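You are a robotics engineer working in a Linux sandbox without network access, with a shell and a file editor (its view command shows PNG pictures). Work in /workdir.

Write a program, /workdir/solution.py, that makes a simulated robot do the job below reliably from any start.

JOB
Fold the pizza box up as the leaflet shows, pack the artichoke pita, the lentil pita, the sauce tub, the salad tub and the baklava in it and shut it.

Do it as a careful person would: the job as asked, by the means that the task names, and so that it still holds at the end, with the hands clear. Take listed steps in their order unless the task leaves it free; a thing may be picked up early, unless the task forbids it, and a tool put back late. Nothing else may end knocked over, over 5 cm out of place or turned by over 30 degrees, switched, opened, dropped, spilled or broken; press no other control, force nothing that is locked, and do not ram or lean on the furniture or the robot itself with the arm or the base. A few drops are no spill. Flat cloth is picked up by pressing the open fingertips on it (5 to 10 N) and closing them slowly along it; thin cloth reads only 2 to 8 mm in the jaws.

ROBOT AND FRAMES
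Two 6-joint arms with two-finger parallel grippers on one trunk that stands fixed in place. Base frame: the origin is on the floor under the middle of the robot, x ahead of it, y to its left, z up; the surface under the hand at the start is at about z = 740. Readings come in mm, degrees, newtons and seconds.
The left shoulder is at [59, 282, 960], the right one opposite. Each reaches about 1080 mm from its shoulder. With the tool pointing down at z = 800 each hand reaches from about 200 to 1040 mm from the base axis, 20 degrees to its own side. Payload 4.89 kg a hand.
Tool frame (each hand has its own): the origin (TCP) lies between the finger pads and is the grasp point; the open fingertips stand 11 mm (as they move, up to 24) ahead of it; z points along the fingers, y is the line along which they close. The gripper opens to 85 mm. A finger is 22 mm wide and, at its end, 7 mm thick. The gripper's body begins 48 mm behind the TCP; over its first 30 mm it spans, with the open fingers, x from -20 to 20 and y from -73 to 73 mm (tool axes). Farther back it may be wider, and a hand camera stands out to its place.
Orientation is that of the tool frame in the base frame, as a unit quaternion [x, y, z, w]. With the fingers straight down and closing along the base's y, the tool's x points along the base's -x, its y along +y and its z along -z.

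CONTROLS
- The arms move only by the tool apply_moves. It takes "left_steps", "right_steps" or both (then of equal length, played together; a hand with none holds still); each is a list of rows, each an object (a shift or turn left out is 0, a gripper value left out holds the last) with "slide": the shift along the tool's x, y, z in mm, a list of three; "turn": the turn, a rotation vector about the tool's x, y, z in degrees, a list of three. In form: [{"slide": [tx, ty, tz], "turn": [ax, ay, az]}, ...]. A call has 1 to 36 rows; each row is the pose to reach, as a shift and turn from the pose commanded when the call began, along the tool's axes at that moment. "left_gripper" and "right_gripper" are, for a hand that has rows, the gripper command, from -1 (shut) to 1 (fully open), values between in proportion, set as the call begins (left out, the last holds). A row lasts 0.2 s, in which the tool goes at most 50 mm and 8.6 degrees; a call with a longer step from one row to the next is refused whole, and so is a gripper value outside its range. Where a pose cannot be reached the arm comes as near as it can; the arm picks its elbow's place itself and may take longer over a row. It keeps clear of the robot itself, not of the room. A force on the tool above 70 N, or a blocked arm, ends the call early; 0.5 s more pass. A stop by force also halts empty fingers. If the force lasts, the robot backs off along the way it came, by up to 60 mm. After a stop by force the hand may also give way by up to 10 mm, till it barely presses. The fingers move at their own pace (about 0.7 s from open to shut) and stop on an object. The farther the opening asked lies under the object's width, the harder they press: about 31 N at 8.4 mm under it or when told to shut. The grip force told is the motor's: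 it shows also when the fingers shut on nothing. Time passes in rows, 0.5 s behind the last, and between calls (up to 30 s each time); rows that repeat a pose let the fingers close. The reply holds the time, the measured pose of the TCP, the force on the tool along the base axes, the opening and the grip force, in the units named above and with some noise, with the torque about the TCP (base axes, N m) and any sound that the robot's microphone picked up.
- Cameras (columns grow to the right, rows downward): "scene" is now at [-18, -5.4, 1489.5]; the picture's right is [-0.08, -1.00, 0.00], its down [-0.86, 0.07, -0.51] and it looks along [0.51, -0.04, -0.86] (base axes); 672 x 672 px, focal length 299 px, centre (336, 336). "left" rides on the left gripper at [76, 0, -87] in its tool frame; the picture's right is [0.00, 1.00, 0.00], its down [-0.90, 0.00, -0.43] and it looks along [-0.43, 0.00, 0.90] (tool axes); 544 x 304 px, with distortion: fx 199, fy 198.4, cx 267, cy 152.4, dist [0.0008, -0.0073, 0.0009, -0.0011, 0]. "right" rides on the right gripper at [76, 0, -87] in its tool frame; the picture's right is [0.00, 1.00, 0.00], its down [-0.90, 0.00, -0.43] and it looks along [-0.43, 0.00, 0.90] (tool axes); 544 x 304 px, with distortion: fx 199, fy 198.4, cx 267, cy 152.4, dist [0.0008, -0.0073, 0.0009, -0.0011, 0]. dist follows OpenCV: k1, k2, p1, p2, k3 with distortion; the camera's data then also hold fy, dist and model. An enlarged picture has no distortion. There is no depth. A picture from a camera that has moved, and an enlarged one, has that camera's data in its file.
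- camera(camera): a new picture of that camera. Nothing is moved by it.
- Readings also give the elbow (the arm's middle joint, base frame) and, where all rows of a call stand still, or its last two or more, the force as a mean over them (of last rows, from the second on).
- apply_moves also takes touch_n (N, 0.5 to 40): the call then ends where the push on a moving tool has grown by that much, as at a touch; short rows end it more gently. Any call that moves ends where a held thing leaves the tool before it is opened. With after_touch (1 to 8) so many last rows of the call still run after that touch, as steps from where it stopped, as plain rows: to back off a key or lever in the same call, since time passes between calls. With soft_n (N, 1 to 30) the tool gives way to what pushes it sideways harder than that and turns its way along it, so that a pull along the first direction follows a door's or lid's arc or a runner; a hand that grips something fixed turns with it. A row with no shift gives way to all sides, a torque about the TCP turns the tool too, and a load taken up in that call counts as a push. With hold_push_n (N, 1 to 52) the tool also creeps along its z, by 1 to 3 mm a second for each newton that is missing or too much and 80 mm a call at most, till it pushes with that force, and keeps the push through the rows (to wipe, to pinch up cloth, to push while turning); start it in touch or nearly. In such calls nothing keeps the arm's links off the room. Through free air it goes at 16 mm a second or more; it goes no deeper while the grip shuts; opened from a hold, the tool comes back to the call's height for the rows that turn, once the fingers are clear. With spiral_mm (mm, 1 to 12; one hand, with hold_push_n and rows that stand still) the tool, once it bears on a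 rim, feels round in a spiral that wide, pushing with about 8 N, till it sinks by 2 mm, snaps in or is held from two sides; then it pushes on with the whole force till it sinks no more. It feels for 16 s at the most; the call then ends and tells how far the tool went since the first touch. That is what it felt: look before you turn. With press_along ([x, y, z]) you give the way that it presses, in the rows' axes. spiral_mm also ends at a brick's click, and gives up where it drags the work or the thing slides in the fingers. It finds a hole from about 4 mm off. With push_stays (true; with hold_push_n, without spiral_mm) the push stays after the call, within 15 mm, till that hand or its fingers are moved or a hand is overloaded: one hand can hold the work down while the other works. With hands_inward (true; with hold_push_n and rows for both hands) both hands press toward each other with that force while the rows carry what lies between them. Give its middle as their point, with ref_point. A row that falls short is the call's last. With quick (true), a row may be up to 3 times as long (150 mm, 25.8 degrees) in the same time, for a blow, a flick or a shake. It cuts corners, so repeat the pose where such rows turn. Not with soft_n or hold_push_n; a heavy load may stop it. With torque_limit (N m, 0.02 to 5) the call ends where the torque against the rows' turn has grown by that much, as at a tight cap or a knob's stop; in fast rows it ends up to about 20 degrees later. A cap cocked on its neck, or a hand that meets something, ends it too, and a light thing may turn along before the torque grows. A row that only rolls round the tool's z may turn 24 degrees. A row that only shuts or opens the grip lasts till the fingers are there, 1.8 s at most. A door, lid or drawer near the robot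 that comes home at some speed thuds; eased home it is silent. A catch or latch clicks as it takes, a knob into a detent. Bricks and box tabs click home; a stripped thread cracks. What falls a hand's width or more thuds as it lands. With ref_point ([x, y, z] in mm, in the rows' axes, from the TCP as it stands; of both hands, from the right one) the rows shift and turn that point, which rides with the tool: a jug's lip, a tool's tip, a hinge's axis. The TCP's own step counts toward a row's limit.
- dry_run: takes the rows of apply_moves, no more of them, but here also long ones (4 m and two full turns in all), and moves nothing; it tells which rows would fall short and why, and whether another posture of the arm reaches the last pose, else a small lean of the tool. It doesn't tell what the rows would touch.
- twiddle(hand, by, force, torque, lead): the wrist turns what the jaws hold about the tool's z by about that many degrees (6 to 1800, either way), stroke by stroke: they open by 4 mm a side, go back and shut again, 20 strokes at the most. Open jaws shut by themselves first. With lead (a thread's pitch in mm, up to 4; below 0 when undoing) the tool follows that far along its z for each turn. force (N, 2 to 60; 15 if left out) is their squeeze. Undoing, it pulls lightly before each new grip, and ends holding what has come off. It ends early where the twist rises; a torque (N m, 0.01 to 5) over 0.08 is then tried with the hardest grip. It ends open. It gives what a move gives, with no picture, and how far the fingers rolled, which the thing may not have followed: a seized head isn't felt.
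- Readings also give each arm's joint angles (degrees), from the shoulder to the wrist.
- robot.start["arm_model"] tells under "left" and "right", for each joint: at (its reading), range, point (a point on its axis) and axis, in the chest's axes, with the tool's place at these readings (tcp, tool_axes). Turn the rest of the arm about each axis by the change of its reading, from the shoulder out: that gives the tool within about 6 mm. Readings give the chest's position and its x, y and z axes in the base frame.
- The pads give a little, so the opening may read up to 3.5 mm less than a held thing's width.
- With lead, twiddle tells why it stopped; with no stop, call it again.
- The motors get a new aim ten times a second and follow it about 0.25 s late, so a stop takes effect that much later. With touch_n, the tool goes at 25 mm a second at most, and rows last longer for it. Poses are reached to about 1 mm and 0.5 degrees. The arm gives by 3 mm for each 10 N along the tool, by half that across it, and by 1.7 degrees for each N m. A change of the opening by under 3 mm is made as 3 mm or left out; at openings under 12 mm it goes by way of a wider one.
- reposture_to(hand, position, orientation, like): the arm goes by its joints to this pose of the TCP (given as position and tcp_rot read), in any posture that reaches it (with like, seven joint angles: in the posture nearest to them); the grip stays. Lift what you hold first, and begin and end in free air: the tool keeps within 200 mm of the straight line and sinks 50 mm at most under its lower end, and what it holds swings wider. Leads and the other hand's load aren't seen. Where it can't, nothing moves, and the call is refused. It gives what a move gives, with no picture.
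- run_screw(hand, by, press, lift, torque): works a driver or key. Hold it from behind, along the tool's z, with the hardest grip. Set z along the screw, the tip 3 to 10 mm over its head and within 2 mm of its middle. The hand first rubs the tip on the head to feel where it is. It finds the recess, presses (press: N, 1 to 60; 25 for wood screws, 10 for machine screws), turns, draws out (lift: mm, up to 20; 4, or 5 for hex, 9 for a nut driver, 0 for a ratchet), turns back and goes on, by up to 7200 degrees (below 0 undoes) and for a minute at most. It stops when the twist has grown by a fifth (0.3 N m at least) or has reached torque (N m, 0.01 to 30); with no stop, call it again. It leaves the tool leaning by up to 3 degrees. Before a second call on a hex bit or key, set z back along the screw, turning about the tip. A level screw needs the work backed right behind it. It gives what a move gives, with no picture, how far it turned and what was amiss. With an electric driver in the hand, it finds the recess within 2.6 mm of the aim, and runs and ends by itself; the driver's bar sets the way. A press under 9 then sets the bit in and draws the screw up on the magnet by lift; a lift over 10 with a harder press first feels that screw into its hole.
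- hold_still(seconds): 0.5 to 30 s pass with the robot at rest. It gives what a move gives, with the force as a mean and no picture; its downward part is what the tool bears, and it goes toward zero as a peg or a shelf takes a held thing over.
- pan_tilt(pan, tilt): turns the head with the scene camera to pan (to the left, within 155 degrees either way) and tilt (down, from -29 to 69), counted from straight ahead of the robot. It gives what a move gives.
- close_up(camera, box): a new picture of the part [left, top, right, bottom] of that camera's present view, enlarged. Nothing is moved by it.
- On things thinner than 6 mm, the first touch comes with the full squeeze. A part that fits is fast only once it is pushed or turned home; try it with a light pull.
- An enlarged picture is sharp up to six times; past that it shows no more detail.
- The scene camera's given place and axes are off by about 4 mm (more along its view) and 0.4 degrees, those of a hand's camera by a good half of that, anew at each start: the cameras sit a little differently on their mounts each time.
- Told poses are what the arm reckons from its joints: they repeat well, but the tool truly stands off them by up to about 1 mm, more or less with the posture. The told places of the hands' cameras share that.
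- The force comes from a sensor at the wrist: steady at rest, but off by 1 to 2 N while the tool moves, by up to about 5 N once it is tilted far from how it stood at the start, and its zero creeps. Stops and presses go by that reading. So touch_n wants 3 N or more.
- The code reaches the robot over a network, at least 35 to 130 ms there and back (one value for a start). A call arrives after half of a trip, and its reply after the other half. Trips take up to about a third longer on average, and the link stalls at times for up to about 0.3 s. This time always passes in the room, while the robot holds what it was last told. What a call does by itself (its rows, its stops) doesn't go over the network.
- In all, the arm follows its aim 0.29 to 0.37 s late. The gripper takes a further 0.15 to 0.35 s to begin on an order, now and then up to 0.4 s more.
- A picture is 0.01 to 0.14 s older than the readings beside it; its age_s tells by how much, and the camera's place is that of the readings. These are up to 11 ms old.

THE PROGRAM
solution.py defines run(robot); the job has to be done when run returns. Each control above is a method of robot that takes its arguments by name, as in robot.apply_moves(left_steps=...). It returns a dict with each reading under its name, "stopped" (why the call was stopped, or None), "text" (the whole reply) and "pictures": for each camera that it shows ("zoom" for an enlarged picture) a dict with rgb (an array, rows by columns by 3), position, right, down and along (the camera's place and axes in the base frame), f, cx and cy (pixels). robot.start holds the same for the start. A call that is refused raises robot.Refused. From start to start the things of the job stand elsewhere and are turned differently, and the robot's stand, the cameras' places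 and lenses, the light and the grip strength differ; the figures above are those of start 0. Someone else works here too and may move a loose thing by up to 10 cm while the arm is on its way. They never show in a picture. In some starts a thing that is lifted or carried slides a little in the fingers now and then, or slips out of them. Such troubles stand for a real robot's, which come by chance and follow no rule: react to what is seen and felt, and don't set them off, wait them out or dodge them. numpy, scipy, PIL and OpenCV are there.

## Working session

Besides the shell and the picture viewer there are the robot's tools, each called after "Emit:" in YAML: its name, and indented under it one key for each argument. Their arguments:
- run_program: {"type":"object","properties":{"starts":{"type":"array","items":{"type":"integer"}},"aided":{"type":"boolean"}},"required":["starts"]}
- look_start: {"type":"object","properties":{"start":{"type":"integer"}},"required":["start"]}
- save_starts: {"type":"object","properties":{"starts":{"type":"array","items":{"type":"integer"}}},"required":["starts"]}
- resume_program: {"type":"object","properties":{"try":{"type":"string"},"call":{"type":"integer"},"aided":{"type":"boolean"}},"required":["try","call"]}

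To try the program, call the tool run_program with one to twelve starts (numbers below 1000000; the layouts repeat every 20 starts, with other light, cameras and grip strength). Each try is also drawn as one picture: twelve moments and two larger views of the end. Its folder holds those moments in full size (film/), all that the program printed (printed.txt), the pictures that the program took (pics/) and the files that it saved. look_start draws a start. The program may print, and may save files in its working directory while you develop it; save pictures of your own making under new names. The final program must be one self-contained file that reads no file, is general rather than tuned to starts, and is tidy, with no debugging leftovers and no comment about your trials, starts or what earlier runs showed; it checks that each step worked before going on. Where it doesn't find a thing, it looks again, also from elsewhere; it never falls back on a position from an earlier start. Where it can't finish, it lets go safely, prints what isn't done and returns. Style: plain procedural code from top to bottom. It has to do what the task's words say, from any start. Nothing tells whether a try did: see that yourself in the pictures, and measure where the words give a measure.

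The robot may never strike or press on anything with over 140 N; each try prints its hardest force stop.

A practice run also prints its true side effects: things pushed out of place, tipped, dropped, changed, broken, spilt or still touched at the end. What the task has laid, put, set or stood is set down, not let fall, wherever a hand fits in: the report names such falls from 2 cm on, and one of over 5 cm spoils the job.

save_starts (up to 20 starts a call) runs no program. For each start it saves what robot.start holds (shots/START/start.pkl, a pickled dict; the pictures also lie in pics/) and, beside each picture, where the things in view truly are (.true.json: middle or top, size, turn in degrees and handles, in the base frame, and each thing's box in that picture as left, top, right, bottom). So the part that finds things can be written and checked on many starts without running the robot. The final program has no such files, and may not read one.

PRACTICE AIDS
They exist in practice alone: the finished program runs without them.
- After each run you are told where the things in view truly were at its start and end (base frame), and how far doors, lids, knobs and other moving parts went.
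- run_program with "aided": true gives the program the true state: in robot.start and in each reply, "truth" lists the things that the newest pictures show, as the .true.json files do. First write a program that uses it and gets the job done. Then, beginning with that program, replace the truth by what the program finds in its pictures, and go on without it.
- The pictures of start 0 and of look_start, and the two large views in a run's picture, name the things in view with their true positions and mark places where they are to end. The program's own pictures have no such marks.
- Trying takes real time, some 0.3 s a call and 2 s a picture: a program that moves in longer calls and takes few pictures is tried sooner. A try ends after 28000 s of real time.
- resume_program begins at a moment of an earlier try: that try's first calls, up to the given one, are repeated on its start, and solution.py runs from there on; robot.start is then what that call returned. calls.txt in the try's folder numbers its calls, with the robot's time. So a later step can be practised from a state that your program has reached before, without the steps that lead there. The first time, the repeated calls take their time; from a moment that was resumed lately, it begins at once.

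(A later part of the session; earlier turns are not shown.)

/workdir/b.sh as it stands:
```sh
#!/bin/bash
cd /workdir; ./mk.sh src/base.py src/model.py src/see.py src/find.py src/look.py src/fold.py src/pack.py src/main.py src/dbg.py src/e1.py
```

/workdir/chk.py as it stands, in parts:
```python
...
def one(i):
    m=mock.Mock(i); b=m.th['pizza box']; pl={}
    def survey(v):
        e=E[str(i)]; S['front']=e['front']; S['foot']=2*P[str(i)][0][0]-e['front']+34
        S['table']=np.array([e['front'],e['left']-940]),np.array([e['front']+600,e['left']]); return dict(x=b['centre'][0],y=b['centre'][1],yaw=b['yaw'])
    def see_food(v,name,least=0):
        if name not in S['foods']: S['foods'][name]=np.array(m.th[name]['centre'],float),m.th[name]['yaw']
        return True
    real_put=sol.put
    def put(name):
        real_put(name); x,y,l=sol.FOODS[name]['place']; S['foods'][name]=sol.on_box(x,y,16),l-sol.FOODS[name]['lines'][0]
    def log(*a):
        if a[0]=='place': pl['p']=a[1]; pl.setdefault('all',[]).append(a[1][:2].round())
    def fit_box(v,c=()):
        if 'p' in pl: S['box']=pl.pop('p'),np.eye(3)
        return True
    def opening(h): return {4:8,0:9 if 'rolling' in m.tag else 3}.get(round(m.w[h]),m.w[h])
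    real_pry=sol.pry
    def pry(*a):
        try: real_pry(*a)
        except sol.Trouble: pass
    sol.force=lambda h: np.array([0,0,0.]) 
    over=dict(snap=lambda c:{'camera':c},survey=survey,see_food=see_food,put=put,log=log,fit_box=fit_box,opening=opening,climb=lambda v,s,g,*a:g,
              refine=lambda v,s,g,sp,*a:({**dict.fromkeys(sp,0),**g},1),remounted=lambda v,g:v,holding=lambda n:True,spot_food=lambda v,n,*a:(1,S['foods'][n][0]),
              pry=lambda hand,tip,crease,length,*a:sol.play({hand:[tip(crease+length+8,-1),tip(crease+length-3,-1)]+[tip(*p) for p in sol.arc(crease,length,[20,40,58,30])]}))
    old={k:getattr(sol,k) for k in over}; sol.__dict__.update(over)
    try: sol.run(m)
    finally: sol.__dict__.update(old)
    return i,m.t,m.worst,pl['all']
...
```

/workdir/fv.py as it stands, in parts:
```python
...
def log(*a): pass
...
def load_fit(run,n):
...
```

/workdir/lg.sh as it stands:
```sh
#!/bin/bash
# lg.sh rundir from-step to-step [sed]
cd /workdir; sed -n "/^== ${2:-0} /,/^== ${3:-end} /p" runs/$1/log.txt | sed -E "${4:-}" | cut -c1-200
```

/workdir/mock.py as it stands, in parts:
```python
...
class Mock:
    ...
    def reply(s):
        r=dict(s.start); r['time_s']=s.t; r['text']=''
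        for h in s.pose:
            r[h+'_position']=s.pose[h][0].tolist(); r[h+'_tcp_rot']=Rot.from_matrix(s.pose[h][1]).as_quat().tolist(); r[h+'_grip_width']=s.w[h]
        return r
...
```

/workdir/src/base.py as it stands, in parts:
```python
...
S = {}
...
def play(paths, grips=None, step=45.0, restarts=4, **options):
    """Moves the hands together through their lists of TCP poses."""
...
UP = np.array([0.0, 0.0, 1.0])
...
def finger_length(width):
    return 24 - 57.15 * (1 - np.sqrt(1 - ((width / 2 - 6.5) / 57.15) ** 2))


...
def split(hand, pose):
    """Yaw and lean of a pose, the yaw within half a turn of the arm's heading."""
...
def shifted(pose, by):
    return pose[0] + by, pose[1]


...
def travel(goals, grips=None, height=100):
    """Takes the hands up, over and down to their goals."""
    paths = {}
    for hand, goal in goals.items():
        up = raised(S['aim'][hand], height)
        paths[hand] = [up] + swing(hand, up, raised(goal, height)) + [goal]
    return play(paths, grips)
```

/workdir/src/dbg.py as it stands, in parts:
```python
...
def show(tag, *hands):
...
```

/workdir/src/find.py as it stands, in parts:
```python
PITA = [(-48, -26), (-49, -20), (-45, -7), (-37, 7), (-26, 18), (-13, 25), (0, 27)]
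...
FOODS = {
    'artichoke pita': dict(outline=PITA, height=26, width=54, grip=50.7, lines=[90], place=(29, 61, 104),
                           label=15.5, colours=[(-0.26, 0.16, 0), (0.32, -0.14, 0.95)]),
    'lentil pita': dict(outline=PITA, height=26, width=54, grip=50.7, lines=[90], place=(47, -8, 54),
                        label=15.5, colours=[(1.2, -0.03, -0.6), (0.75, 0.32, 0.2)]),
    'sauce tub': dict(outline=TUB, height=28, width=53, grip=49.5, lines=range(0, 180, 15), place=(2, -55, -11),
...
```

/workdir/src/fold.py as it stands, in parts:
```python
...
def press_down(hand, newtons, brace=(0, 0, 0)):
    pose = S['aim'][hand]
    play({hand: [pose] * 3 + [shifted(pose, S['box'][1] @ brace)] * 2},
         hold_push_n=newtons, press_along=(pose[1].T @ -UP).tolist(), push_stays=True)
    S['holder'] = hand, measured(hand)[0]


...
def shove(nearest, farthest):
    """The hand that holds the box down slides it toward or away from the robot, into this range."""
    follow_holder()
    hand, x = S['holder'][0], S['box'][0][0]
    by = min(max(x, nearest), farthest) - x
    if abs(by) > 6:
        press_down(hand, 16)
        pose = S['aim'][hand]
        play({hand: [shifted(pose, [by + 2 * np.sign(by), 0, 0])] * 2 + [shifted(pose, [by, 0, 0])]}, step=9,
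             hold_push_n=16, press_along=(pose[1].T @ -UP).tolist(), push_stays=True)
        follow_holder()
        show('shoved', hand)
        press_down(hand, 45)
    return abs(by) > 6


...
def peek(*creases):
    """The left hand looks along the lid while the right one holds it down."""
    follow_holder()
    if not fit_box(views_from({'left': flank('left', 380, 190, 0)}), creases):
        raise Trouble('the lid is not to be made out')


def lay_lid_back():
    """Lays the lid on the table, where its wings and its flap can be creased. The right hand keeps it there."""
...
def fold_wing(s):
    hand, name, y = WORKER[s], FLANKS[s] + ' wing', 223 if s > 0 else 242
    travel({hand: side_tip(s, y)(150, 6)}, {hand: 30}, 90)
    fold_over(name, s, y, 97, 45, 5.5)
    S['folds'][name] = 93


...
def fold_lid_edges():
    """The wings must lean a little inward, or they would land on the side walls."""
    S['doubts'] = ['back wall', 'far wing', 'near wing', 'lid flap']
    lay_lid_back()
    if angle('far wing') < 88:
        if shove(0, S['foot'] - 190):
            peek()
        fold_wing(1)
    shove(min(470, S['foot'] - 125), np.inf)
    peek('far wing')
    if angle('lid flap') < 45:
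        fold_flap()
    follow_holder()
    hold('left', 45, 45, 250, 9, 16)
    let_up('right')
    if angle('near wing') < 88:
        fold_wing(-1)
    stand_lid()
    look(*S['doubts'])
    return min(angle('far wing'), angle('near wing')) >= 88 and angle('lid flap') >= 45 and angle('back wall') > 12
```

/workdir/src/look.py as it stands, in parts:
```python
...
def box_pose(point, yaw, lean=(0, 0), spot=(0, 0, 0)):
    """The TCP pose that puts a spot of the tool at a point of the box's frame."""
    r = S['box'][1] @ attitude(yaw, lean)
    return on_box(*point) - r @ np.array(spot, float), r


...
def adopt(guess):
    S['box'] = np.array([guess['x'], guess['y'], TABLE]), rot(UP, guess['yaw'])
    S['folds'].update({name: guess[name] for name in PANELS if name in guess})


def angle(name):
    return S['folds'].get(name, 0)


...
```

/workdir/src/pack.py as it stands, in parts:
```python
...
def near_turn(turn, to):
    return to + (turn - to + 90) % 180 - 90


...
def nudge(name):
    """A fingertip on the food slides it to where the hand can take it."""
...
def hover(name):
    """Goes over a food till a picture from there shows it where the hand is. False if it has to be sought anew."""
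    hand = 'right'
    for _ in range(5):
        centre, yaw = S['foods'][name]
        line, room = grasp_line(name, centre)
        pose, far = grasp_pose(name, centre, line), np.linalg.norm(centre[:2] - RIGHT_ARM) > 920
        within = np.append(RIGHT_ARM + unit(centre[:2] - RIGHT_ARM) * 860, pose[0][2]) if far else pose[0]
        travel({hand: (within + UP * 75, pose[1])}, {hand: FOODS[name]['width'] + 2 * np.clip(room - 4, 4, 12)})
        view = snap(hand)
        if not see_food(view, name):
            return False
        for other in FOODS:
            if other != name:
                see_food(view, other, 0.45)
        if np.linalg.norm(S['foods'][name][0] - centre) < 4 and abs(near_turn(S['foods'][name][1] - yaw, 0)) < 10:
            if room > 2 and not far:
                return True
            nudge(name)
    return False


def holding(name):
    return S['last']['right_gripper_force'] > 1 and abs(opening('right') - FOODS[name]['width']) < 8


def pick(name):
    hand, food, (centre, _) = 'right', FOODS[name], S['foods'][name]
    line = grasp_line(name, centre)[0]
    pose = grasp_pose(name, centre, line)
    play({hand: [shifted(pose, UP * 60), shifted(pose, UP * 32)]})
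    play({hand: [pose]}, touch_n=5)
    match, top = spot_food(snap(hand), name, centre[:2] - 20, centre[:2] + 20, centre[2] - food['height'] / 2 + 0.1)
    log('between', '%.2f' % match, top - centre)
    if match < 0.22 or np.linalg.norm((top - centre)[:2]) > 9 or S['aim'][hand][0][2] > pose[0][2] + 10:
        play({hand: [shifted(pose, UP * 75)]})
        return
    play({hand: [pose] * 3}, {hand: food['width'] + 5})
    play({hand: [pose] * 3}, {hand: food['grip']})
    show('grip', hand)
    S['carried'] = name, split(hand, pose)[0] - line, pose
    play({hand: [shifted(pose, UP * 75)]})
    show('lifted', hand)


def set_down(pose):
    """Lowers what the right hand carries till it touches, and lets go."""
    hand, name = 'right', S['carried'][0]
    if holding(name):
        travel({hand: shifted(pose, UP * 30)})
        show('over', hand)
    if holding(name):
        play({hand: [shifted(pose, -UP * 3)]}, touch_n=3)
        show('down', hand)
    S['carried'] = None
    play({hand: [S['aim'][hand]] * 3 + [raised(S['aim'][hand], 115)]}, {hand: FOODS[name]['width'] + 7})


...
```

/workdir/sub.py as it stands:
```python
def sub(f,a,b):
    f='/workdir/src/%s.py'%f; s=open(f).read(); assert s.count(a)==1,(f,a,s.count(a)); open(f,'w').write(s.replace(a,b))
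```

```bash
cd /workdir; python3 - <<'EOF'
from sub import sub
sub('fold','''    S['doubts'] = ['back wall', 'far wing', 'near wing', 'lid flap']
    lay_lid_back()
    if angle('far wing') < 88:
        if shove(0, S['foot'] - 190):
            peek()
        fold_wing(1)
    shove(min(470, S['foot'] - 125), np.inf)
    peek('far wing')
''','''    S['doubts'] = ['back wall', 'near wing', 'lid flap']
    lay_lid_back()
    shove(0, S['foot'] - 190)
    peek('far wing')
    if angle('far wing') < 88:
        fold_wing(1)
    shove(min(470, S['foot'] - 125), np.inf)
    peek('far wing')
''')
sub('fold','''        press_down(hand, 45)
    return abs(by) > 6
''','''        press_down(hand, 45)
''')
sub('pack','if room > 2 and not far:','if room > 6 and not far:')
sub('pack','''    if match < 0.22 or np.linalg.norm((top - centre)[:2]) > 9 or S['aim'][hand][0][2] > pose[0][2] + 10:
        play({hand: [shifted(pose, UP * 75)]})
        return
''','''    moved = match < 0.18 or np.linalg.norm((top - centre)[:2]) > 14
    if moved or S['aim'][hand][0][2] > pose[0][2] + 10:
        log('blocked', S['aim'][hand][0][2] - pose[0][2])
        play({hand: [shifted(pose, UP * 75)]})
        if not moved:
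            nudge(name)
        return
''')
sub('pack','''    if holding(name):
        play({hand: [shifted(pose, -UP * 3)]}, touch_n=3)
        show('down', hand)
''','''    for newtons in (3, 5):
        if holding(name) and S['aim'][hand][0][2] > pose[0][2] + 3:
            play({hand: [shifted(pose, -UP * 3)]}, touch_n=newtons)
            show('down', hand)
''')
s=open('src/find.py').read().replace('grip=50.7','grip=51.2'); open('src/find.py','w').write(s)
EOF
python3 - <<'EOF'
import fv
from fv import S
for n in (199,235,271,307):
    F,pics,views,true=fv.load_fit('043_start27',n); S['folds']={}; fv.adopt(F['before']); fv.fit_box(views,['back wall','near wing','lid flap']); print(round(F['before']['far wing']),round(S['res'][0]['far wing']),true['far wing'])
for r,n in (('043_start46',189),('043_start29',193),('043_start57',192)):
    F,pics,views,true=fv.load_fit(r,n); S['folds']={}; fv.adopt(F['before']); fv.fit_box(views,['back wall','near wing','lid flap']); print(round(F['before']['far wing']),round(S['res'][0]['far wing']),true['far wing'])
EOF
./b.sh; python3 chk.py
```

```text
95 93 94.0
99 97 96.8
101 95 93.9
103 96 94.8
94 92 92.3
94 92 92.9
94 93 93.7
t 441 place diffs [(4, [-9.0, -2.0]), (5, [10.0, 10.0]), (7, [-8.0, -11.0]), (9, [-9.0, -9.0]), (15, [-9.0, -9.0]), (16, [15.0, 14.0]), (18, [-7.0, -10.0])]
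packing the artichoke pita right leaflet | 0:21 | link1 #147
folding up the far side left leaflet | 14:3 8:20 2:20 6:20 19:21 7:22 9:22 | link1 #10
folding the wings and the flap of the lid left leaflet | 14:6 7:11 2:15 8:17 12:17 4:20 19:22 | link1 #115
packing the lentil pita right leaflet | 3:21 | link1 #148
folding in the far front ear right leaflet | 12:11 4:20 14:21 | link-1 #27
folding in the far back ear left leaflet | 14:18 | link1 #79
```

Emit:
run_program:
  starts: [100,102,103,104,114,112]
  aided: true

```text
start 100: the program ran to its end; ended at 525 s after 269 calls; force stops 0; side effects: none; picture: runs/044_start100/film.png
truly, at the start (base frame, mm): pizza box middle [387.0, 203.0, 741.0], turned -5.0 degrees; artichoke pita middle [648.0, -231.0, 753.0], turned -21.0 degrees; pizza box inside top [387.0, 205.0, 743.0], turned -5.0 degrees; lentil pita middle [489.0, -89.0, 753.0], turned -167.0 degrees; sauce tub middle [323.0, -197.0, 754.0], turned -93.0 degrees; salad tub middle [368.0, -106.0, 754.0], turned -119.0 degrees; baklava middle [536.0, -181.0, 752.0], turned 7.0 degrees; box leaflet middle [729.0, 102.0, 873.0], turned -93.0 degrees; pizza box right side middle [514.0, 193.0, 741.0], turned to 0.0 degrees (shut 90.0, open 0.0); pizza box right front ear middle [503.0, 60.0, 741.0], turned to -0.0 degrees (shut 90.0, open 0.0); pizza box right back ear middle [525.0, 325.0, 741.0], turned to 0.0 degrees (shut 90.0, open 0.0); pizza box front wall middle [375.0, 71.0, 741.0], turned to -0.0 degrees (shut 90.0, open 0.0); pizza box wall top middle [373.0, 41.0, 741.0], turned to -0.0 degrees (shut 90.0, open 0.0); pizza box inner wall middle [370.0, 12.0, 741.0], turned to 0.0 degrees (shut 90.0, open 0.0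); pizza box back wall middle [398.0, 336.0, 741.0], turned to -0.0 degrees (shut 90.0, open 0.0); slotted comb middle [564.0, -465.0, 764.0], turned -90.0 degrees
truly, at the end (base frame, mm): pizza box middle [453.0, 88.0, 741.0], turned -3.0 degrees; pizza box wall top middle [447.0, -15.0, 795.0], turned to 81.4 degrees (shut 90.0, open 0.0); pizza box lid flap middle [447.0, -7.0, 772.0], turned to 87.2 degrees (shut 90.0, open 0.0); pizza box inner wall middle [447.0, -12.0, 769.0], turned to 97.7 degrees (shut 90.0, open 0.0); pizza box front wall middle [447.0, -19.0, 768.0], turned to 89.5 degrees (shut 90.0, open 0.0); pizza box lid middle [454.0, 95.0, 794.0], turned to 92.5 degrees (shut 90.0, open 0.0); pizza box back wall middle [460.0, 195.0, 768.0], turned to 87.6 degrees (shut 90.0, open 0.0); pizza box left lid wing middle [357.0, 97.0, 773.0], turned to 92.7 degrees (shut 90.0, open 0.0); pizza box left side middle [351.0, 94.0, 768.0], turned to 89.3 degrees (shut 90.0, open 0.0); pizza box right lid wing middle [550.0, 86.0, 773.0], turned to 91.3 degrees (shut 90.0, open 0.0); pizza box right side middle [555.0, 82.0, 768.0], turned to 89.6 degrees (shut 90.0, open 0.0); box leaflet middle [729.0, 102.0, 873.0], turned -93.0 degrees; medium divider middle [380.0, -365.0, 782.0], turned 0.0 degrees; tall divider middle [380.0, -405.0, 790.0], turned 0.0 degrees
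truly, parts that move: pizza box right side turns from 90 (shut) to 0 (open) degrees: 0 at the start, 0 to 160.6 on the way, 89.6 at the end; pizza box right front ear turns from 90 (shut) to 0 (open) degrees: -0 at the start, -76.4 to 172 on the way, 89.6 at the end; pizza box right back ear turns from 90 (shut) to 0 (open) degrees: 0 at the start, -76.4 to 172 on the way, 89.9 at the end; pizza box front wall turns from 90 (shut) to 0 (open) degrees: -0 at the start, -0 to 90 on the way, 89.5 at the end; pizza box wall top turns from 90 (shut) to 0 (open) degrees: -0 at the start, -0 to 130.3 on the way, 81.4 at the end; pizza box inner wall turns from 90 (shut) to 0 (open) degrees: 0 at the start, -0.5 to 108.9 on the way, 97.7 at the end; pizza box back wall turns from 90 (shut) to 0 (open) degrees: -0 at the start, -0.5 to 90.5 on the way, 87.6 at the end; pizza box lid turns from 90 (shut) to 0 (open) degrees: 0 at the start, -0.3 to 92.5 on the way, 92.5 at the end

start 102: the program ran to its end; ended at 584 s after 274 calls; force stops 0; side effects: none; picture: runs/044_start102/film.png
truly, at the start (base frame, mm): pizza box middle [464.0, 195.0, 741.0], turned 8.0 degrees; artichoke pita middle [287.0, -55.0, 753.0], turned 11.0 degrees; pizza box inside top [464.0, 196.0, 743.0], turned 8.0 degrees; lentil pita middle [436.0, -108.0, 753.0], turned 111.0 degrees; sauce tub middle [326.0, -156.0, 754.0], turned 93.0 degrees; salad tub middle [429.0, -221.0, 754.0], turned 103.0 degrees; baklava middle [621.0, -207.0, 752.0], turned 139.0 degrees; box leaflet middle [732.0, 247.0, 873.0], turned -86.0 degrees; slotted comb middle [564.0, -465.0, 764.0], turned -90.0 degrees; slotted comb middle [516.0, -465.0, 764.0], turned -90.0 degrees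; comb holder middle [540.0, -465.0, 749.0], turned -90.0 degrees; pizza box right side middle [591.0, 211.0, 741.0], turned to 0.0 degrees (shut 90.0, open 0.0); tall divider middle [380.0, -405.0, 790.0], turned 0.0 degrees; pizza box right front ear middle [608.0, 80.0, 741.0], turned to -0.0 degrees (shut 90.0, open 0.0); pizza box right back ear middle [573.0, 343.0, 741.0], turned to 0.0 degrees (shut 90.0, open 0.0); medium divider middle [380.0, -365.0, 782.0], turned 0.0 degrees
truly, at the end (base frame, mm): pizza box middle [458.0, 113.0, 741.0], turned -3.0 degrees; pizza box wall top middle [453.0, 9.0, 795.0], turned to 81.4 degrees (shut 90.0, open 0.0); pizza box lid flap middle [454.0, 17.0, 773.0], turned to 88.3 degrees (shut 90.0, open 0.0); pizza box inner wall middle [453.0, 13.0, 769.0], turned to 97.7 degrees (shut 90.0, open 0.0); pizza box front wall middle [453.0, 6.0, 768.0], turned to 89.5 degrees (shut 90.0, open 0.0); pizza box lid middle [458.0, 119.0, 795.0], turned to 91.5 degrees (shut 90.0, open 0.0); pizza box back wall middle [463.0, 220.0, 768.0], turned to 88.4 degrees (shut 90.0, open 0.0); pizza box left lid wing middle [362.0, 120.0, 774.0], turned to 93.4 degrees (shut 90.0, open 0.0); pizza box left side middle [356.0, 117.0, 768.0], turned to 89.2 degrees (shut 90.0, open 0.0); pizza box right lid wing middle [555.0, 111.0, 773.0], turned to 91.4 degrees (shut 90.0, open 0.0); pizza box right side middle [560.0, 108.0, 768.0], turned to 89.2 degrees (shut 90.0, open 0.0); box leaflet middle [732.0, 247.0, 873.0], turned -86.0 degrees; medium divider middle [380.0, -365.0, 782.0], turned 0.0 degrees; tall divider middle [380.0, -405.0, 790.0], turned 0.0 degrees
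truly, parts that move: pizza box right side turns from 90 (shut) to 0 (open) degrees: 0 at the start, 0 to 160.5 on the way, 89.2 at the end; pizza box right front ear turns from 90 (shut) to 0 (open) degrees: -0 at the start, -76.1 to 172 on the way, 89.6 at the end; pizza box right back ear turns from 90 (shut) to 0 (open) degrees: 0 at the start, -76.1 to 172 on the way, 89.5 at the end; pizza box wall top turns from 90 (shut) to 0 (open) degrees: -0 at the start, -0 to 131.7 on the way, 81.4 at the end; pizza box front wall turns from 90 (shut) to 0 (open) degrees: -0 at the start, -0 to 90.5 on the way, 89.5 at the end; pizza box inner wall turns from 90 (shut) to 0 (open) degrees: 0 at the start, -0.1 to 109.5 on the way, 97.7 at the end; pizza box lid turns from 90 (shut) to 0 (open) degrees: 0 at the start, -0.3 to 91.5 on the way, 91.5 at the end; pizza box right lid wing turns from 90 (shut) to 0 (open) degrees: 0 at the start, 0 to 171.5 on the way, 91.4 at the end

start 103: the program ran to its end; ended at 548 s after 272 calls; force stops 0; side effects: none; picture: runs/044_start103/film.png
truly, at the start (base frame, mm): pizza box middle [535.0, 320.0, 741.0], turned -17.0 degrees; artichoke pita middle [490.0, 16.0, 753.0], turned 85.0 degrees; pizza box inside top [536.0, 321.0, 743.0], turned -17.0 degrees; lentil pita middle [774.0, -58.0, 753.0], turned -15.0 degrees; sauce tub middle [441.0, -106.0, 754.0], turned -103.0 degrees; salad tub middle [637.0, -86.0, 754.0], turned 162.0 degrees; baklava middle [641.0, 61.0, 752.0], turned -157.0 degrees; slotted comb middle [664.0, -365.0, 764.0], turned -90.0 degrees; slotted comb middle [616.0, -365.0, 764.0], turned -90.0 degrees; comb holder middle [640.0, -365.0, 749.0], turned -90.0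 degrees; medium divider middle [480.0, -265.0, 782.0], turned 0.0 degrees; tall divider middle [480.0, -305.0, 790.0], turned 0.0 degrees; pizza box left side middle [413.0, 358.0, 741.0], turned to 0.0 degrees (shut 90.0, open 0.0); pizza box back wall middle [575.0, 447.0, 741.0], turned to -0.0 degrees (shut 90.0, open 0.0); short divider middle [480.0, -345.0, 774.0], turned 0.0 degrees; pizza box left back ear middle [453.0, 484.0, 741.0], turned to 0.0 degrees (shut 90.0, open 0.0)
truly, at the end (base frame, mm): pizza box middle [518.0, 233.0, 741.0], turned 0.0 degrees; pizza box wall top middle [518.0, 130.0, 795.0], turned to 81.0 degrees (shut 90.0, open 0.0); pizza box lid flap middle [518.0, 137.0, 772.0], turned to 88.8 degrees (shut 90.0, open 0.0); pizza box inner wall middle [518.0, 133.0, 770.0], turned to 98.2 degrees (shut 90.0, open 0.0); pizza box front wall middle [518.0, 126.0, 768.0], turned to 89.5 degrees (shut 90.0, open 0.0); pizza box back wall middle [518.0, 340.0, 768.0], turned to 89.0 degrees (shut 90.0, open 0.0); pizza box lid middle [518.0, 239.0, 794.0], turned to 91.2 degrees (shut 90.0, open 0.0); pizza box left lid wing middle [423.0, 235.0, 773.0], turned to 93.8 degrees (shut 90.0, open 0.0); pizza box left side middle [416.0, 233.0, 768.0], turned to 89.3 degrees (shut 90.0, open 0.0); pizza box right lid wing middle [615.0, 235.0, 773.0], turned to 90.7 degrees (shut 90.0, open 0.0); pizza box right side middle [620.0, 233.0, 768.0], turned to 89.3 degrees (shut 90.0, open 0.0); box leaflet middle [832.0, 280.0, 873.0], turned -91.0 degrees; medium divider middle [480.0, -265.0, 782.0], turned 0.0 degrees
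truly, parts that move: pizza box left side turns from 90 (shut) to 0 (open) degrees: 0 at the start, 0 to 160 on the way, 89.3 at the end; pizza box back wall turns from 90 (shut) to 0 (open) degrees: -0 at the start, -0.6 to 90.5 on the way, 89 at the end; pizza box left back ear turns from 90 (shut) to 0 (open) degrees: 0 at the start, -74.3 to 172 on the way, 89.5 at the end; pizza box wall top turns from 90 (shut) to 0 (open) degrees: -0 at the start, -0 to 124.3 on the way, 81 at the end; pizza box front wall turns from 90 (shut) to 0 (open) degrees: -0 at the start, -0 to 91 on the way, 89.5 at the end; pizza box inner wall turns from 90 (shut) to 0 (open) degrees: 0 at the start, -0.4 to 108.8 on the way, 98.2 at the end; pizza box lid turns from 90 (shut) to 0 (open) degrees: 0 at the start, -1 to 91.2 on the way, 91.2 at the end; pizza box right lid wing turns from 90 (shut) to 0 (open) degrees: 0 at the start, 0 to 172 on the way, 90.7 at the end

start 104: the program ran to its end; ended at 579 s after 298 calls; force stops 0; side effects: none; picture: runs/044_start104/film.png
truly, at the start (base frame, mm): pizza box middle [404.0, 194.0, 741.0], turned 7.0 degrees; artichoke pita middle [335.0, -127.0, 753.0], turned 162.0 degrees; pizza box inside top [404.0, 196.0, 743.0], turned 7.0 degrees; lentil pita middle [426.0, -259.0, 753.0], turned 148.0 degrees; sauce tub middle [287.0, -234.0, 754.0], turned 143.0 degrees; salad tub middle [598.0, -247.0, 754.0], turned 112.0 degrees; baklava middle [499.0, -85.0, 752.0], turned -97.0 degrees; box leaflet middle [689.0, 141.0, 873.0], turned -91.0 degrees; slotted comb middle [514.0, -515.0, 764.0], turned -90.0 degrees; slotted comb middle [466.0, -515.0, 764.0], turned -90.0 degrees; comb holder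 middle [490.0, -515.0, 749.0], turned -90.0 degrees; medium divider middle [330.0, -415.0, 782.0], turned 0.0 degrees; pizza box right side middle [532.0, 209.0, 741.0], turned to 0.0 degrees (shut 90.0, open 0.0); tall divider middle [330.0, -455.0, 790.0], turned 0.0 degrees; pizza box right back ear middle [516.0, 341.0, 741.0], turned to 0.0 degrees (shut 90.0, open 0.0); short divider middle [330.0, -495.0, 774.0], turned 0.0 degrees
truly, at the end (base frame, mm): pizza box middle [446.0, 88.0, 741.0], turned -1.0 degrees; pizza box wall top middle [444.0, -15.0, 795.0], turned to 81.0 degrees (shut 90.0, open 0.0); pizza box lid flap middle [445.0, -7.0, 773.0], turned to 87.4 degrees (shut 90.0, open 0.0); pizza box inner wall middle [444.0, -11.0, 770.0], turned to 98.2 degrees (shut 90.0, open 0.0); pizza box front wall middle [444.0, -18.0, 768.0], turned to 89.5 degrees (shut 90.0, open 0.0); pizza box lid middle [446.0, 96.0, 795.0], turned to 92.3 degrees (shut 90.0, open 0.0); pizza box back wall middle [448.0, 196.0, 768.0], turned to 87.6 degrees (shut 90.0, open 0.0); pizza box left lid wing middle [351.0, 94.0, 773.0], turned to 93.4 degrees (shut 90.0, open 0.0); pizza box left side middle [345.0, 90.0, 768.0], turned to 89.9 degrees (shut 90.0, open 0.0); pizza box right side middle [548.0, 87.0, 768.0], turned to 89.3 degrees (shut 90.0, open 0.0); box leaflet middle [689.0, 141.0, 873.0], turned -91.0 degrees; medium divider middle [330.0, -415.0, 782.0], turned 0.0 degrees
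truly, parts that move: pizza box right side turns from 90 (shut) to 0 (open) degrees: 0 at the start, 0 to 161 on the way, 89.3 at the end; pizza box right back ear turns from 90 (shut) to 0 (open) degrees: 0 at the start, -77.6 to 172 on the way, 89.4 at the end; pizza box wall top turns from 90 (shut) to 0 (open) degrees: -0 at the start, -0 to 127.4 on the way, 81 at the end; pizza box front wall turns from 90 (shut) to 0 (open) degrees: -0 at the start, -0 to 89.9 on the way, 89.5 at the end; pizza box inner wall turns from 90 (shut) to 0 (open) degrees: 0 at the start, -0.6 to 108.6 on the way, 98.2 at the end; pizza box lid turns from 90 (shut) to 0 (open) degrees: 0 at the start, -0.3 to 92.3 on the way, 92.3 at the end; pizza box right lid wing turns from 90 (shut) to 0 (open) degrees: 0 at the start, 0 to 172 on the way, 92.5 at the end; pizza box lid flap turns from 90 (shut) to 0 (open) degrees: 0 at the start, 0 to 114 on the way, 87.4 at the end

start 114: the program ran to its end; ended at 531 s after 265 calls; force stops 0; side effects: none; picture: runs/044_start114/film.png
truly, at the start (base frame, mm): pizza box middle [453.0, 136.0, 741.0], turned -13.0 degrees; artichoke pita middle [420.0, -125.0, 753.0], turned 0.0 degrees; pizza box inside top [453.0, 137.0, 743.0], turned -13.0 degrees; lentil pita middle [550.0, -126.0, 753.0], turned -23.0 degrees; sauce tub middle [414.0, -222.0, 754.0], turned -40.0 degrees; salad tub middle [546.0, -238.0, 754.0], turned 18.0 degrees; baklava middle [695.0, -204.0, 752.0], turned -95.0 degrees; box leaflet middle [785.0, 211.0, 873.0], turned -86.0 degrees; pizza box right back ear middle [607.0, 237.0, 741.0], turned to 0.0 degrees (shut 90.0, open 0.0); pizza box right side middle [578.0, 108.0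, 741.0], turned to 0.0 degrees (shut 90.0, open 0.0); pizza box right lid wing middle [626.0, 368.0, 741.0], turned to 0.0 degrees (shut 90.0, open 0.0); medium divider middle [430.0, -415.0, 782.0], turned 0.0 degrees; pizza box back wall middle [482.0, 266.0, 741.0], turned to -0.0 degrees (shut 90.0, open 0.0); tall divider middle [430.0, -455.0, 790.0], turned 0.0 degrees; slotted comb middle [566.0, -515.0, 764.0], turned -90.0 degrees; slotted comb middle [614.0, -515.0, 764.0], turned -90.0 degrees
truly, at the end (base frame, mm): pizza box middle [479.0, 51.0, 741.0], turned 0.0 degrees; pizza box wall top middle [478.0, -52.0, 795.0], turned to 81.1 degrees (shut 90.0, open 0.0); pizza box lid flap middle [478.0, -44.0, 771.0], turned to 87.2 degrees (shut 90.0, open 0.0); pizza box inner wall middle [478.0, -49.0, 769.0], turned to 98.1 degrees (shut 90.0, open 0.0); pizza box front wall middle [478.0, -56.0, 768.0], turned to 89.5 degrees (shut 90.0, open 0.0); pizza box back wall middle [479.0, 159.0, 768.0], turned to 87.7 degrees (shut 90.0, open 0.0); pizza box lid middle [479.0, 58.0, 794.0], turned to 92.6 degrees (shut 90.0, open 0.0); pizza box left lid wing middle [383.0, 55.0, 773.0], turned to 93.8 degrees (shut 90.0, open 0.0); pizza box left side middle [377.0, 52.0, 768.0], turned to 89.7 degrees (shut 90.0, open 0.0); pizza box right side middle [580.0, 50.0, 768.0], turned to 89.8 degrees (shut 90.0, open 0.0); box leaflet middle [785.0, 211.0, 873.0], turned -86.0 degrees; medium divider middle [430.0, -415.0, 782.0], turned 0.0 degrees; tall divider middle [430.0, -455.0, 790.0], turned 0.0 degrees
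truly, parts that move: pizza box right back ear turns from 90 (shut) to 0 (open) degrees: 0 at the start, -75.6 to 172 on the way, 90.6 at the end; pizza box right side turns from 90 (shut) to 0 (open) degrees: 0 at the start, 0 to 160.4 on the way, 89.8 at the end; pizza box right lid wing turns from 90 (shut) to 0 (open) degrees: 0 at the start, 0 to 172 on the way, 90.7 at the end; pizza box back wall turns from 90 (shut) to 0 (open) degrees: -0 at the start, -0.5 to 90.5 on the way, 87.7 at the end; pizza box wall top turns from 90 (shut) to 0 (open) degrees: -0 at the start, -0 to 130 on the way, 81.1 at the end; pizza box front wall turns from 90 (shut) to 0 (open) degrees: -0 at the start, -0 to 90 on the way, 89.5 at the end; pizza box inner wall turns from 90 (shut) to 0 (open) degrees: 0 at the start, -0.1 to 110.1 on the way, 98.1 at the end; pizza box lid turns from 90 (shut) to 0 (open) degrees: 0 at the start, -0.5 to 92.6 on the way, 92.6 at the end

start 112: the program ran to its end; ended at 560 s after 284 calls; force stops 0; side effects: none; picture: runs/044_start112/film.png
truly, at the start (base frame, mm): pizza box middle [391.0, 146.0, 741.0], turned -4.0 degrees; artichoke pita middle [347.0, -141.0, 753.0], turned 177.0 degrees; pizza box inside top [391.0, 148.0, 743.0], turned -4.0 degrees; lentil pita middle [505.0, -127.0, 753.0], turned 37.0 degrees; sauce tub middle [319.0, -222.0, 754.0], turned 22.0 degrees; salad tub middle [473.0, -237.0, 754.0], turned -52.0 degrees; baklava middle [435.0, -334.0, 752.0], turned 81.0 degrees; box leaflet middle [680.0, 158.0, 873.0], turned -91.0 degrees; pizza box right side middle [518.0, 137.0, 741.0], turned to 0.0 degrees (shut 90.0, open 0.0); slotted comb middle [514.0, -515.0, 764.0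], turned -90.0 degrees; pizza box right back ear middle [528.0, 269.0, 741.0], turned to 0.0 degrees (shut 90.0, open 0.0); slotted comb middle [466.0, -515.0, 764.0], turned -90.0 degrees; comb holder middle [490.0, -515.0, 749.0], turned -90.0 degrees; pizza box right front ear middle [509.0, 5.0, 741.0], turned to -0.0 degrees (shut 90.0, open 0.0); pizza box back wall middle [400.0, 279.0, 741.0], turned to -0.0 degrees (shut 90.0, open 0.0); tall divider middle [330.0, -455.0, 790.0], turned 0.0 degrees
truly, at the end (base frame, mm): pizza box middle [434.0, 52.0, 741.0], turned -2.0 degrees; pizza box wall top middle [431.0, -51.0, 795.0], turned to 81.1 degrees (shut 90.0, open 0.0); pizza box lid flap middle [431.0, -44.0, 772.0], turned to 89.9 degrees (shut 90.0, open 0.0); pizza box inner wall middle [431.0, -47.0, 769.0], turned to 98.0 degrees (shut 90.0, open 0.0); pizza box front wall middle [430.0, -55.0, 768.0], turned to 89.5 degrees (shut 90.0, open 0.0); pizza box back wall middle [438.0, 159.0, 768.0], turned to 89.8 degrees (shut 90.0, open 0.0); pizza box lid middle [435.0, 57.0, 794.0], turned to 90.2 degrees (shut 90.0, open 0.0); pizza box left lid wing middle [339.0, 57.0, 773.0], turned to 92.9 degrees (shut 90.0, open 0.0); pizza box left side middle [333.0, 56.0, 768.0], turned to 89.2 degrees (shut 90.0, open 0.0); box leaflet middle [680.0, 158.0, 873.0], turned -91.0 degrees; pizza box right lid wing middle [531.0, 50.0, 773.0], turned to 90.2 degrees (shut 90.0, open 0.0); pizza box right side middle [536.0, 48.0, 768.0], turned to 89.2 degrees (shut 90.0, open 0.0); medium divider middle [330.0, -415.0, 782.0], turned 0.0 degrees; tall divider middle [330.0, -455.0, 790.0], turned 0.0 degrees
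truly, parts that move: pizza box right side turns from 90 (shut) to 0 (open) degrees: 0 at the start, 0 to 160.7 on the way, 89.2 at the end; pizza box right back ear turns from 90 (shut) to 0 (open) degrees: 0 at the start, -76.7 to 172 on the way, 89.6 at the end; pizza box right front ear turns from 90 (shut) to 0 (open) degrees: -0 at the start, -76.8 to 172 on the way, 89.6 at the end; pizza box back wall turns from 90 (shut) to 0 (open) degrees: -0 at the start, -0.5 to 90.5 on the way, 89.8 at the end; pizza box wall top turns from 90 (shut) to 0 (open) degrees: -0 at the start, -0 to 128.9 on the way, 81.1 at the end; pizza box front wall turns from 90 (shut) to 0 (open) degrees: -0 at the start, -0 to 90.9 on the way, 89.5 at the end; pizza box inner wall turns from 90 (shut) to 0 (open) degrees: 0 at the start, -0.3 to 109 on the way, 98 at the end; pizza box lid turns from 90 (shut) to 0 (open) degrees: 0 at the start, -0.9 to 90.2 on the way, 90.2 at the end
```

```bash
cd /workdir; cp -r src keep/src_044; cat > sm.py <<'EOF'
"""sm.py pattern: anomalies and margins of runs"""
import sys,glob,re,os,numpy as np
for d in sorted(sum((glob.glob('/workdir/runs/'+p) for p in sys.argv[1:]),[])):
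    L=open(d+'/log.txt').read().split('\n'); print('##',os.path.basename(d),L[-2][:40]); step=''
    q=[];e=[];bt=[];gr=[];sq=[];dn=[];see=[];again=0;pr=[];box=[]
    for l in L:
        if l.startswith('=='): step=l.split()[1]
        if re.search('CHECK|TROUBLE|EXC|GAVE|blocked|nudged|reach|hardest|leant',l) or (l.startswith(' #') and not re.search('click|left the tool',l)): print('  ',step,l[:170])
        if l.startswith(' #') and 'left the tool' in l and int(step)>13: print('  ',step,l[:100])
        m=re.match(r'fit#\d+ q([\d.]+).*?(?:err ([-\d.]+),([-\d.]+),([-\d.]+))?( |$)',l)
        if m:
            q.append(float(m.group(1))); m=re.search(r'err ([-\d.]+),([-\d.]+),',l)
            if m: e.append(max(abs(float(m.group(1))),abs(float(m.group(2)))))
            if step in('13','20'): box.append(' '.join(re.findall(r'(?:bw|l|lf|fW|nW)=\S+',l)))
        if l.startswith('between'): bt.append(l.split()[1]+'/%.0f'%np.hypot(*map(float,l.split('[')[1].split()[:2])))
        if l.startswith('grip'): gr.append(re.search(r'w(\S+)',l).group(1))
        if l.startswith('squeezed') or l.startswith('pinched'): sq.append(re.search(r' w(\S+)/',l).group(1))
        if l.startswith('down') and int(step)>13: dn.append(l.split(']')[0].split()[-1])
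        if l.startswith('again'): again+=1
        if l.startswith('pried'): pr.append(1)
        if l.startswith('see') and not l.endswith('NO'):
            m=re.search(r'err \[\s*([-\d.]+)\s+([-\d.]+).*\] (-?\d+)',l)
            if m and (np.hypot(float(m.group(1)),float(m.group(2)))>6 or abs(int(m.group(3)))>10): print('  ',step,l[:120])
    print('   q>=%.2f err<=%.1f rolls %d pries %d sq'%(min(q),max(e or [0]),again,len(pr)),*sq,'| between',*bt,'| grip',*gr,'| down',*dn); print('  ',' | '.join(box[-2:]))
EOF
python3 sm.py '044*'
```

```text
## 044_start100 == end at call 269 t525
   14  #191 stopped in row 3 (right hand): the held thing left the tool
   18 see lentil pita right 0.59 [495. 93. 756.] y309 err [-5.3 1.6 0. ] -12
   q>=0.94 err<=1.2 rolls 1 pries 6 sq 8 8 3 8 8 | between 0.35/1 0.31/2 0.29/1 0.29/1 0.34/4 | grip 52/2 53/4 52/18 52/16 37/3 | down 26.5 28.4 43.6 43.4 28.3 30.9
   bw=25(25) lf=57(58) nW=93(93) | bw=88(88) l=89(92) lf=88(87)
## 044_start102 == end at call 274 t583
   q>=0.93 err<=1.6 rolls 1 pries 6 sq 8 8 3 8 7 | between 0.44/2 0.42/1 0.27/1 0.40/1 0.30/10 | grip 52/4 52/4 52/17 52/18 37/6 | down 27.7 28. 30. 28.9 29.9
   bw=27(26) lf=60(57) nW=95(94) | bw=89(88) l=88(92) lf=86(88)
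## 044_start103 == end at call 272 t548
   q>=0.93 err<=3.0 rolls 2 pries 6 sq 8 8 3 8 8 | between 0.34/1 0.51/1 0.33/2 0.43/1 0.32/7 | grip 52/4 52/4 52/18 52/16 37/5 | down 28.8 28.1 28.8 27.8 28.9
   bw=27(26) lf=61(59) nW=94(94) | bw=88(89) l=90(91) lf=88(89)
## 044_start104 == end at call 298 t579
   9 see baklava right 0.46 [497. -85. 752.] y105 err [-2.2 0. 0. ] 22
   18 see lentil pita right 0.51 [493. 96. 756.] y117 err [-1.1 3. 0. ] -26
   20  #292 stopped in row 2 (right hand): the held thing left the tool
   q>=0.96 err<=1.2 rolls 1 pries 6 sq 8 8 3 8 8 | between 0.63/1 0.46/2 0.26/1 0.48/1 0.32/7 0.32/7 | grip 53/4 53/3 52/16 52/16 38/6 38/4 | down 30.3 26.6 27.5 28.8 30.1
   bw=26(25) lf=55(57) nW=94(94) | bw=88(88) l=89(92) lf=88(87)
## 044_start112 == end at call 284 t560
   17 see baklava right 0.48 [440. -328. 752.] y99 err [4.9 6. 0. ] 18
   q>=0.90 err<=1.8 rolls 2 pries 6 sq 8 8 3 8 7 | between 0.40/1 0.33/2 0.29/1 0.42/1 0.29/6 | grip 53/3 53/4 52/16 52/15 37/4 | down 27.9 27.6 28.1 28.3 28.7
   bw=26(26) lf=59(59) nW=93(93) | bw=90(90) l=88(90) lf=88(90)
## 044_start114 == end at call 265 t531
   q>=0.92 err<=1.2 rolls 1 pries 6 sq 8 8 3 8 7 | between 0.41/1 0.50/1 0.28/1 0.47/1 0.50/4 | grip 52/4 52/5 52/20 52/20 37/6 | down 27.4 28.3 32.2 32.2 28.1 30.5
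   bw=25(26) lf=56(58) nW=94(94) | bw=89(88) l=89(93) lf=88(87)
```

```bash
cd /workdir; ./lg.sh 044_start100 14 20 's/ err [-0-9,]*$//; s/ nfe=90//' | grep -v 'NO$' | cut -c1-120; ./lg.sh 044_start114 16 17 's/ err [-0-9,]*$//; s/ nfe=90//' | grep -v 'NO$' | cut -c1-120;  ./lg.sh 044_start104 18 19 's/ err [-0-9,]*$//; s/ nfe=90//' | grep -v 'NO$' | cut -c1-120; ls runs/044_start100/pics | grep png | tail -24 | tr '\n' ' '
```

```text
== 14 packing the artichoke pita call 183 t382
see artichoke pita right 0.62 [648. -230. 753.] y339 err [0.3 0.5 0. ] 0
between 0.35 [-1. -1. 13.1]
 #191 stopped in row 3 (right hand): the held thing left the tool
grip r[213.4 -319.5 24.7] F[-0.1 -0.4 -1. ] w52/2
lifted r[213.9 -319.5 99.9] F[-0.1 -0.8 -1.5] w52/2
over r[28.2 61.5 57.8] F[0.2 -1. -1.1] w52/2
down r[28.6 60.7 26.5] F[-0.2 -0.7 -1.3] w52/1
see artichoke pita right 0.46 [486. 162. 756.] y9 err [0.7 1.6 0. ] -2
== 15 packing the lentil pita call 197 t406
see lentil pita right 0.48 [488. -90. 753.] y192 err [-1.2 -0.5 0. ] -1
see artichoke pita right 0.62 [486. 157. 756.] y9 err [0.7 -2.9 0. ] -2
see baklava right 0.55 [534. -180. 752.] y3 err [-1.7 1.5 0. ] -4
between 0.31 [0.5 2. 13.1]
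grip r[45.4 -187.4 25.7] F[-0.2 -0.9 0. ] w53/4
lifted r[45. -187.5 100.1] F[-0.3 -0.9 -1.4] w53/3
over r[46.8 -7.4 58.4] F[-0.3 -0.8 -0.8] w53/4
down r[46.8 -7.6 28.4] F[0.1 -0.7 -1.2] w53/2
see lentil pita right 0.57 [499. 91. 756.] y321 err [-0.8 0.1 0. ] 0
== 16 packing the sauce tub call 210 t427
see sauce tub right 0.64 [323. -196. 754.] y0 err [-0.2 1. 0. ] 0
see salad tub right 0.69 [366. -106. 754.] y0 err [-1.7 0. 0. ] 0
between 0.29 [0.5 0.5 14.1]
grip r[-111.7 -304.8 26.4] F[0.4 -1. -0.7] w52/18
lifted r[-112.1 -304.9 100.9] F[0.5 -0.8 -1. ] w52/18
over r[2.4 -54.7 57.8] F[0.2 -0.5 -0.7] w52/15
down r[2.7 -54.9 43.6] F[0.2 -0.9 -0.1] w52/15
down r[2.6 -54.9 43.4] F[-0.2 -1.2 -0.5] w52/14
see sauce tub right 0.34 [451. 40. 757.] y0 err [-0.8 -0.9 0. ] 0
== 17 packing the salad tub call 224 t447
see salad tub right 0.66 [366. -106. 754.] y0 err [-1.7 0. 0. ] 0
see sauce tub right 0.53 [451. 43. 757.] y0 err [-0.8 2.1 0. ] 0
see baklava right 0.57 [534. -180. 752.] y3 err [-1.7 1.5 0. ] -4
between 0.29 [0.5 0.5 14.1]
grip r[-75.8 -211.9 25.5] F[-0.8 -0.6 -0.3] w52/16
lifted r[-75.8 -212.1 100.3] F[0.1 -0.5 -1.8] w52/16
over r[-55.7 -25. 57.9] F[0.7 -0.9 -1.1] w52/17
down r[-54.9 -25.6 28.3] F[0.2 -0.1 1. ] w52/17
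see salad tub right 0.45 [399. 79. 757.] y0 err [-0.3 0.1 0. ] 0
== 18 packing the baklava call 237 t465
see baklava right 0.63 [536. -181. 752.] y186 err [-0.2 0. 0. ] -1
see artichoke pita right 0.68 [483. 159. 756.] y21 err [-2.3 -1.4 0. ] 10
see lentil pita right 0.59 [495. 93. 756.] y309 err [-5.3 1.6 0. ] -12
between 0.34 [-4. -1. 12.1]
grip r[97.3 -276.9 28.1] F[0.1 -1.2 0.7] w37/3
lifted r[97.7 -276.9 102.7] F[-0.3 -1. -1.5] w37/4
over r[-51.7 44.4 59.4] F[0.8 -0.8 -0.9] w37/3
down r[-52.2 43.7 30.9] F[0. -0.6 -0.9] w37/4
see baklava right 0.61 [405. 148. 755.] y138 err [-0.3 0.1 0. ] -1
== 19 checking that all is packed call 250 t484
fit#253 q0.98 box 454,101,-3.4 err -0.4,0.1,-0.4 bw=25(25)
see artichoke pita left 0.75 [487. 160. 756.] y12 err [2.1 0.1 0. ] 1
see lentil pita left 0.68 [499. 94. 756.] y321 err [-0.9 3.1 0. ] 0
see sauce tub left 0.69 [453. 40. 757.] y0 err [0.6 -0.9 0. ] 0
see salad tub left 0.65 [400. 79. 757.] y0 err [1.1 0.1 0. ] 0
see baklava left 0.61 [406. 147. 755.] y141 err [1.1 -1.4 0. ] 2
== 20 shutting the lid call 253 t488
== 16 packing the sauce tub call 206 t429
see sauce tub right 0.56 [414. -222. 754.] y0 err [0.3 0.5 0. ] 0
between 0.28 [0.5 0.5 14.1]
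grip r[-64. -274.5 25.6] F[-0.4 0.9 0.9] w52/20
lifted r[-64.9 -274.6 100.3] F[-0.1 0.6 -0.6] w52/20
over r[2. -54.5 58. ] F[0.1 0.6 0.6] w52/20
down r[2.3 -55.2 32.2] F[0.4 0.5 1.2] w52/20
down r[2.3 -55.1 32.2] F[-0. 0.5 1.5] w52/20
see sauce tub right 0.34 [482. -1. 757.] y0 err [-0. 2.3 0. ] 0
== 17 packing the salad tub call 220 t450
== 18 packing the baklava call 253 t505
see baklava right 0.45 [498. -84. 752.] y81 err [-0.7 1.5 0. ] -2
see lentil pita right 0.51 [493. 96. 756.] y117 err [-1.1 3. 0. ] -26
see baklava right 0.50 [498. -85. 752.] y78 err [-0.7 0. 0. ] -5
see salad tub right 0.55 [394. 79. 757.] y0 err [0.9 0.5 0. ] 0
between 0.32 [-2.5 -7. 12.1]
grip r[56.3 -185.2 27.3] F[0.7 -0.3 0.8] w38/6
lifted r[56.5 -185.6 101.6] F[0.7 -0.2 -1.1] w38/0
see baklava right 0.50 [498. -82. 752.] y75 err [-0.7 1. 0. ] -3
see baklava right 0.50 [498. -82. 752.] y75 err [-0.7 1. 0. ] -3
see salad tub right 0.54 [394. 79. 757.] y0 err [0.9 0.5 0. ] 0
between 0.32 [-2.5 -7. 12.1]
grip r[56.5 -181.9 27.2] F[0.4 -0.3 0.4] w38/4
lifted r[56.2 -181.9 101.5] F[0.7 0. -1. ] w37/4
over r[-52.1 43.2 59.9] F[0.5 -0.2 -0.8] w37/3
down r[-51.7 42.6 30.1] F[0.4 -0.3 -0.4] w37/4
see baklava right 0.52 [400. 145. 755.] y30 err [2.9 -0.5 0. ] 1
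== 19 checking that all is packed call 278 t537
172_left.png 182_left.png 196_left.png 220_left.png 221_right.png 224_right.png 227_right.png 236_right.png 239_right.png 242_right.png 250_right.png 253_right.png 256_right.png 264_right.png 268_right.png 271_right.png 278_right.png 281_right.png 284_right.png 292_right.png 294_left.png 295_right.png 311_left.png 312_right.png 
```

```bash
cd /workdir; python3 - <<'EOF'
from sub import sub
sub('base',"elif 'left the tool' in stopped and not S['carried']:","elif 'left the tool' in stopped:")
sub('pack','''def holding(name):
    return S['last']['right_gripper_force'] > 1 and abs(opening('right') - FOODS[name]['width']) < 8


''','')
sub('pack','''    if holding(name):
        travel({hand: shifted(pose, UP * 30)})
        show('over', hand)
    for newtons in (3, 5):
        if holding(name) and S['aim'][hand][0][2] > pose[0][2] + 3:
''','''    travel({hand: shifted(pose, UP * 32)}, height=115)
    show('over', hand)
    for newtons in (3, 5):
        if S['aim'][hand][0][2] > pose[0][2] + 3:
''')
sub('pack','''    x, y, line = FOODS[name]['place']
    yaw = line + S['carried'][1]
    set_down(box_pose((x, y, 7.5 + finger_length(FOODS[name]['width'])), yaw if FOODS[name]['outline'] is PITA else near_turn(yaw, 45)))
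''','''    """Sets the food in its place. If the grip doesn't feel right, the hand goes back down and lets go."""
    food, (_, turn, origin) = FOODS[name], S['carried']
    x, y, line = food['place']
    yaw = line + turn if food['outline'] is PITA else near_turn(line + turn, 45)
    held = S['last']['right_gripper_force'] > 0.7 and abs(opening('right') - food['width']) < 8
    set_down(box_pose((x, y, 7.5 + finger_length(food['width'])), yaw) if held else origin)
''')
sub('pack',"angle('lid') > 175","angle('lid') > 174")
EOF
sed -i 's/holding=lambda n:True,//' chk.py; sed -i "s/        for h in s.pose:\n//" mock.py; python3 - <<'EOF'
s=open('/workdir/mock.py').read()
s=s.replace("r[h+'_grip_width']=s.w[h]","r[h+'_grip_width']=s.w[h]; r[h+'_gripper_force']=5")
open('/workdir/mock.py','w').write(s)
EOF
./b.sh; grep -h "^fit#" runs/044_start103/log.txt | awk '{split($6,a,","); if (a[1]^2+a[2]^2>2.5) print}' | cut -c1-130; ls pics | tr '\n' ' '
```

```text
fit#147 q1.00 box 517,231,-0.4 err 1.1,-3.0,-0.4 bw=21(86)
fit#156 q1.00 box 516,232,-0.5 err -0.7,-2.7,-0.5 fW=1(0)
fit#164 q1.00 box 517,232,-0.5 err -0.2,-2.6,-0.5 fW=95(94)
a.png lay.png m.png m0.png m1.png 
```

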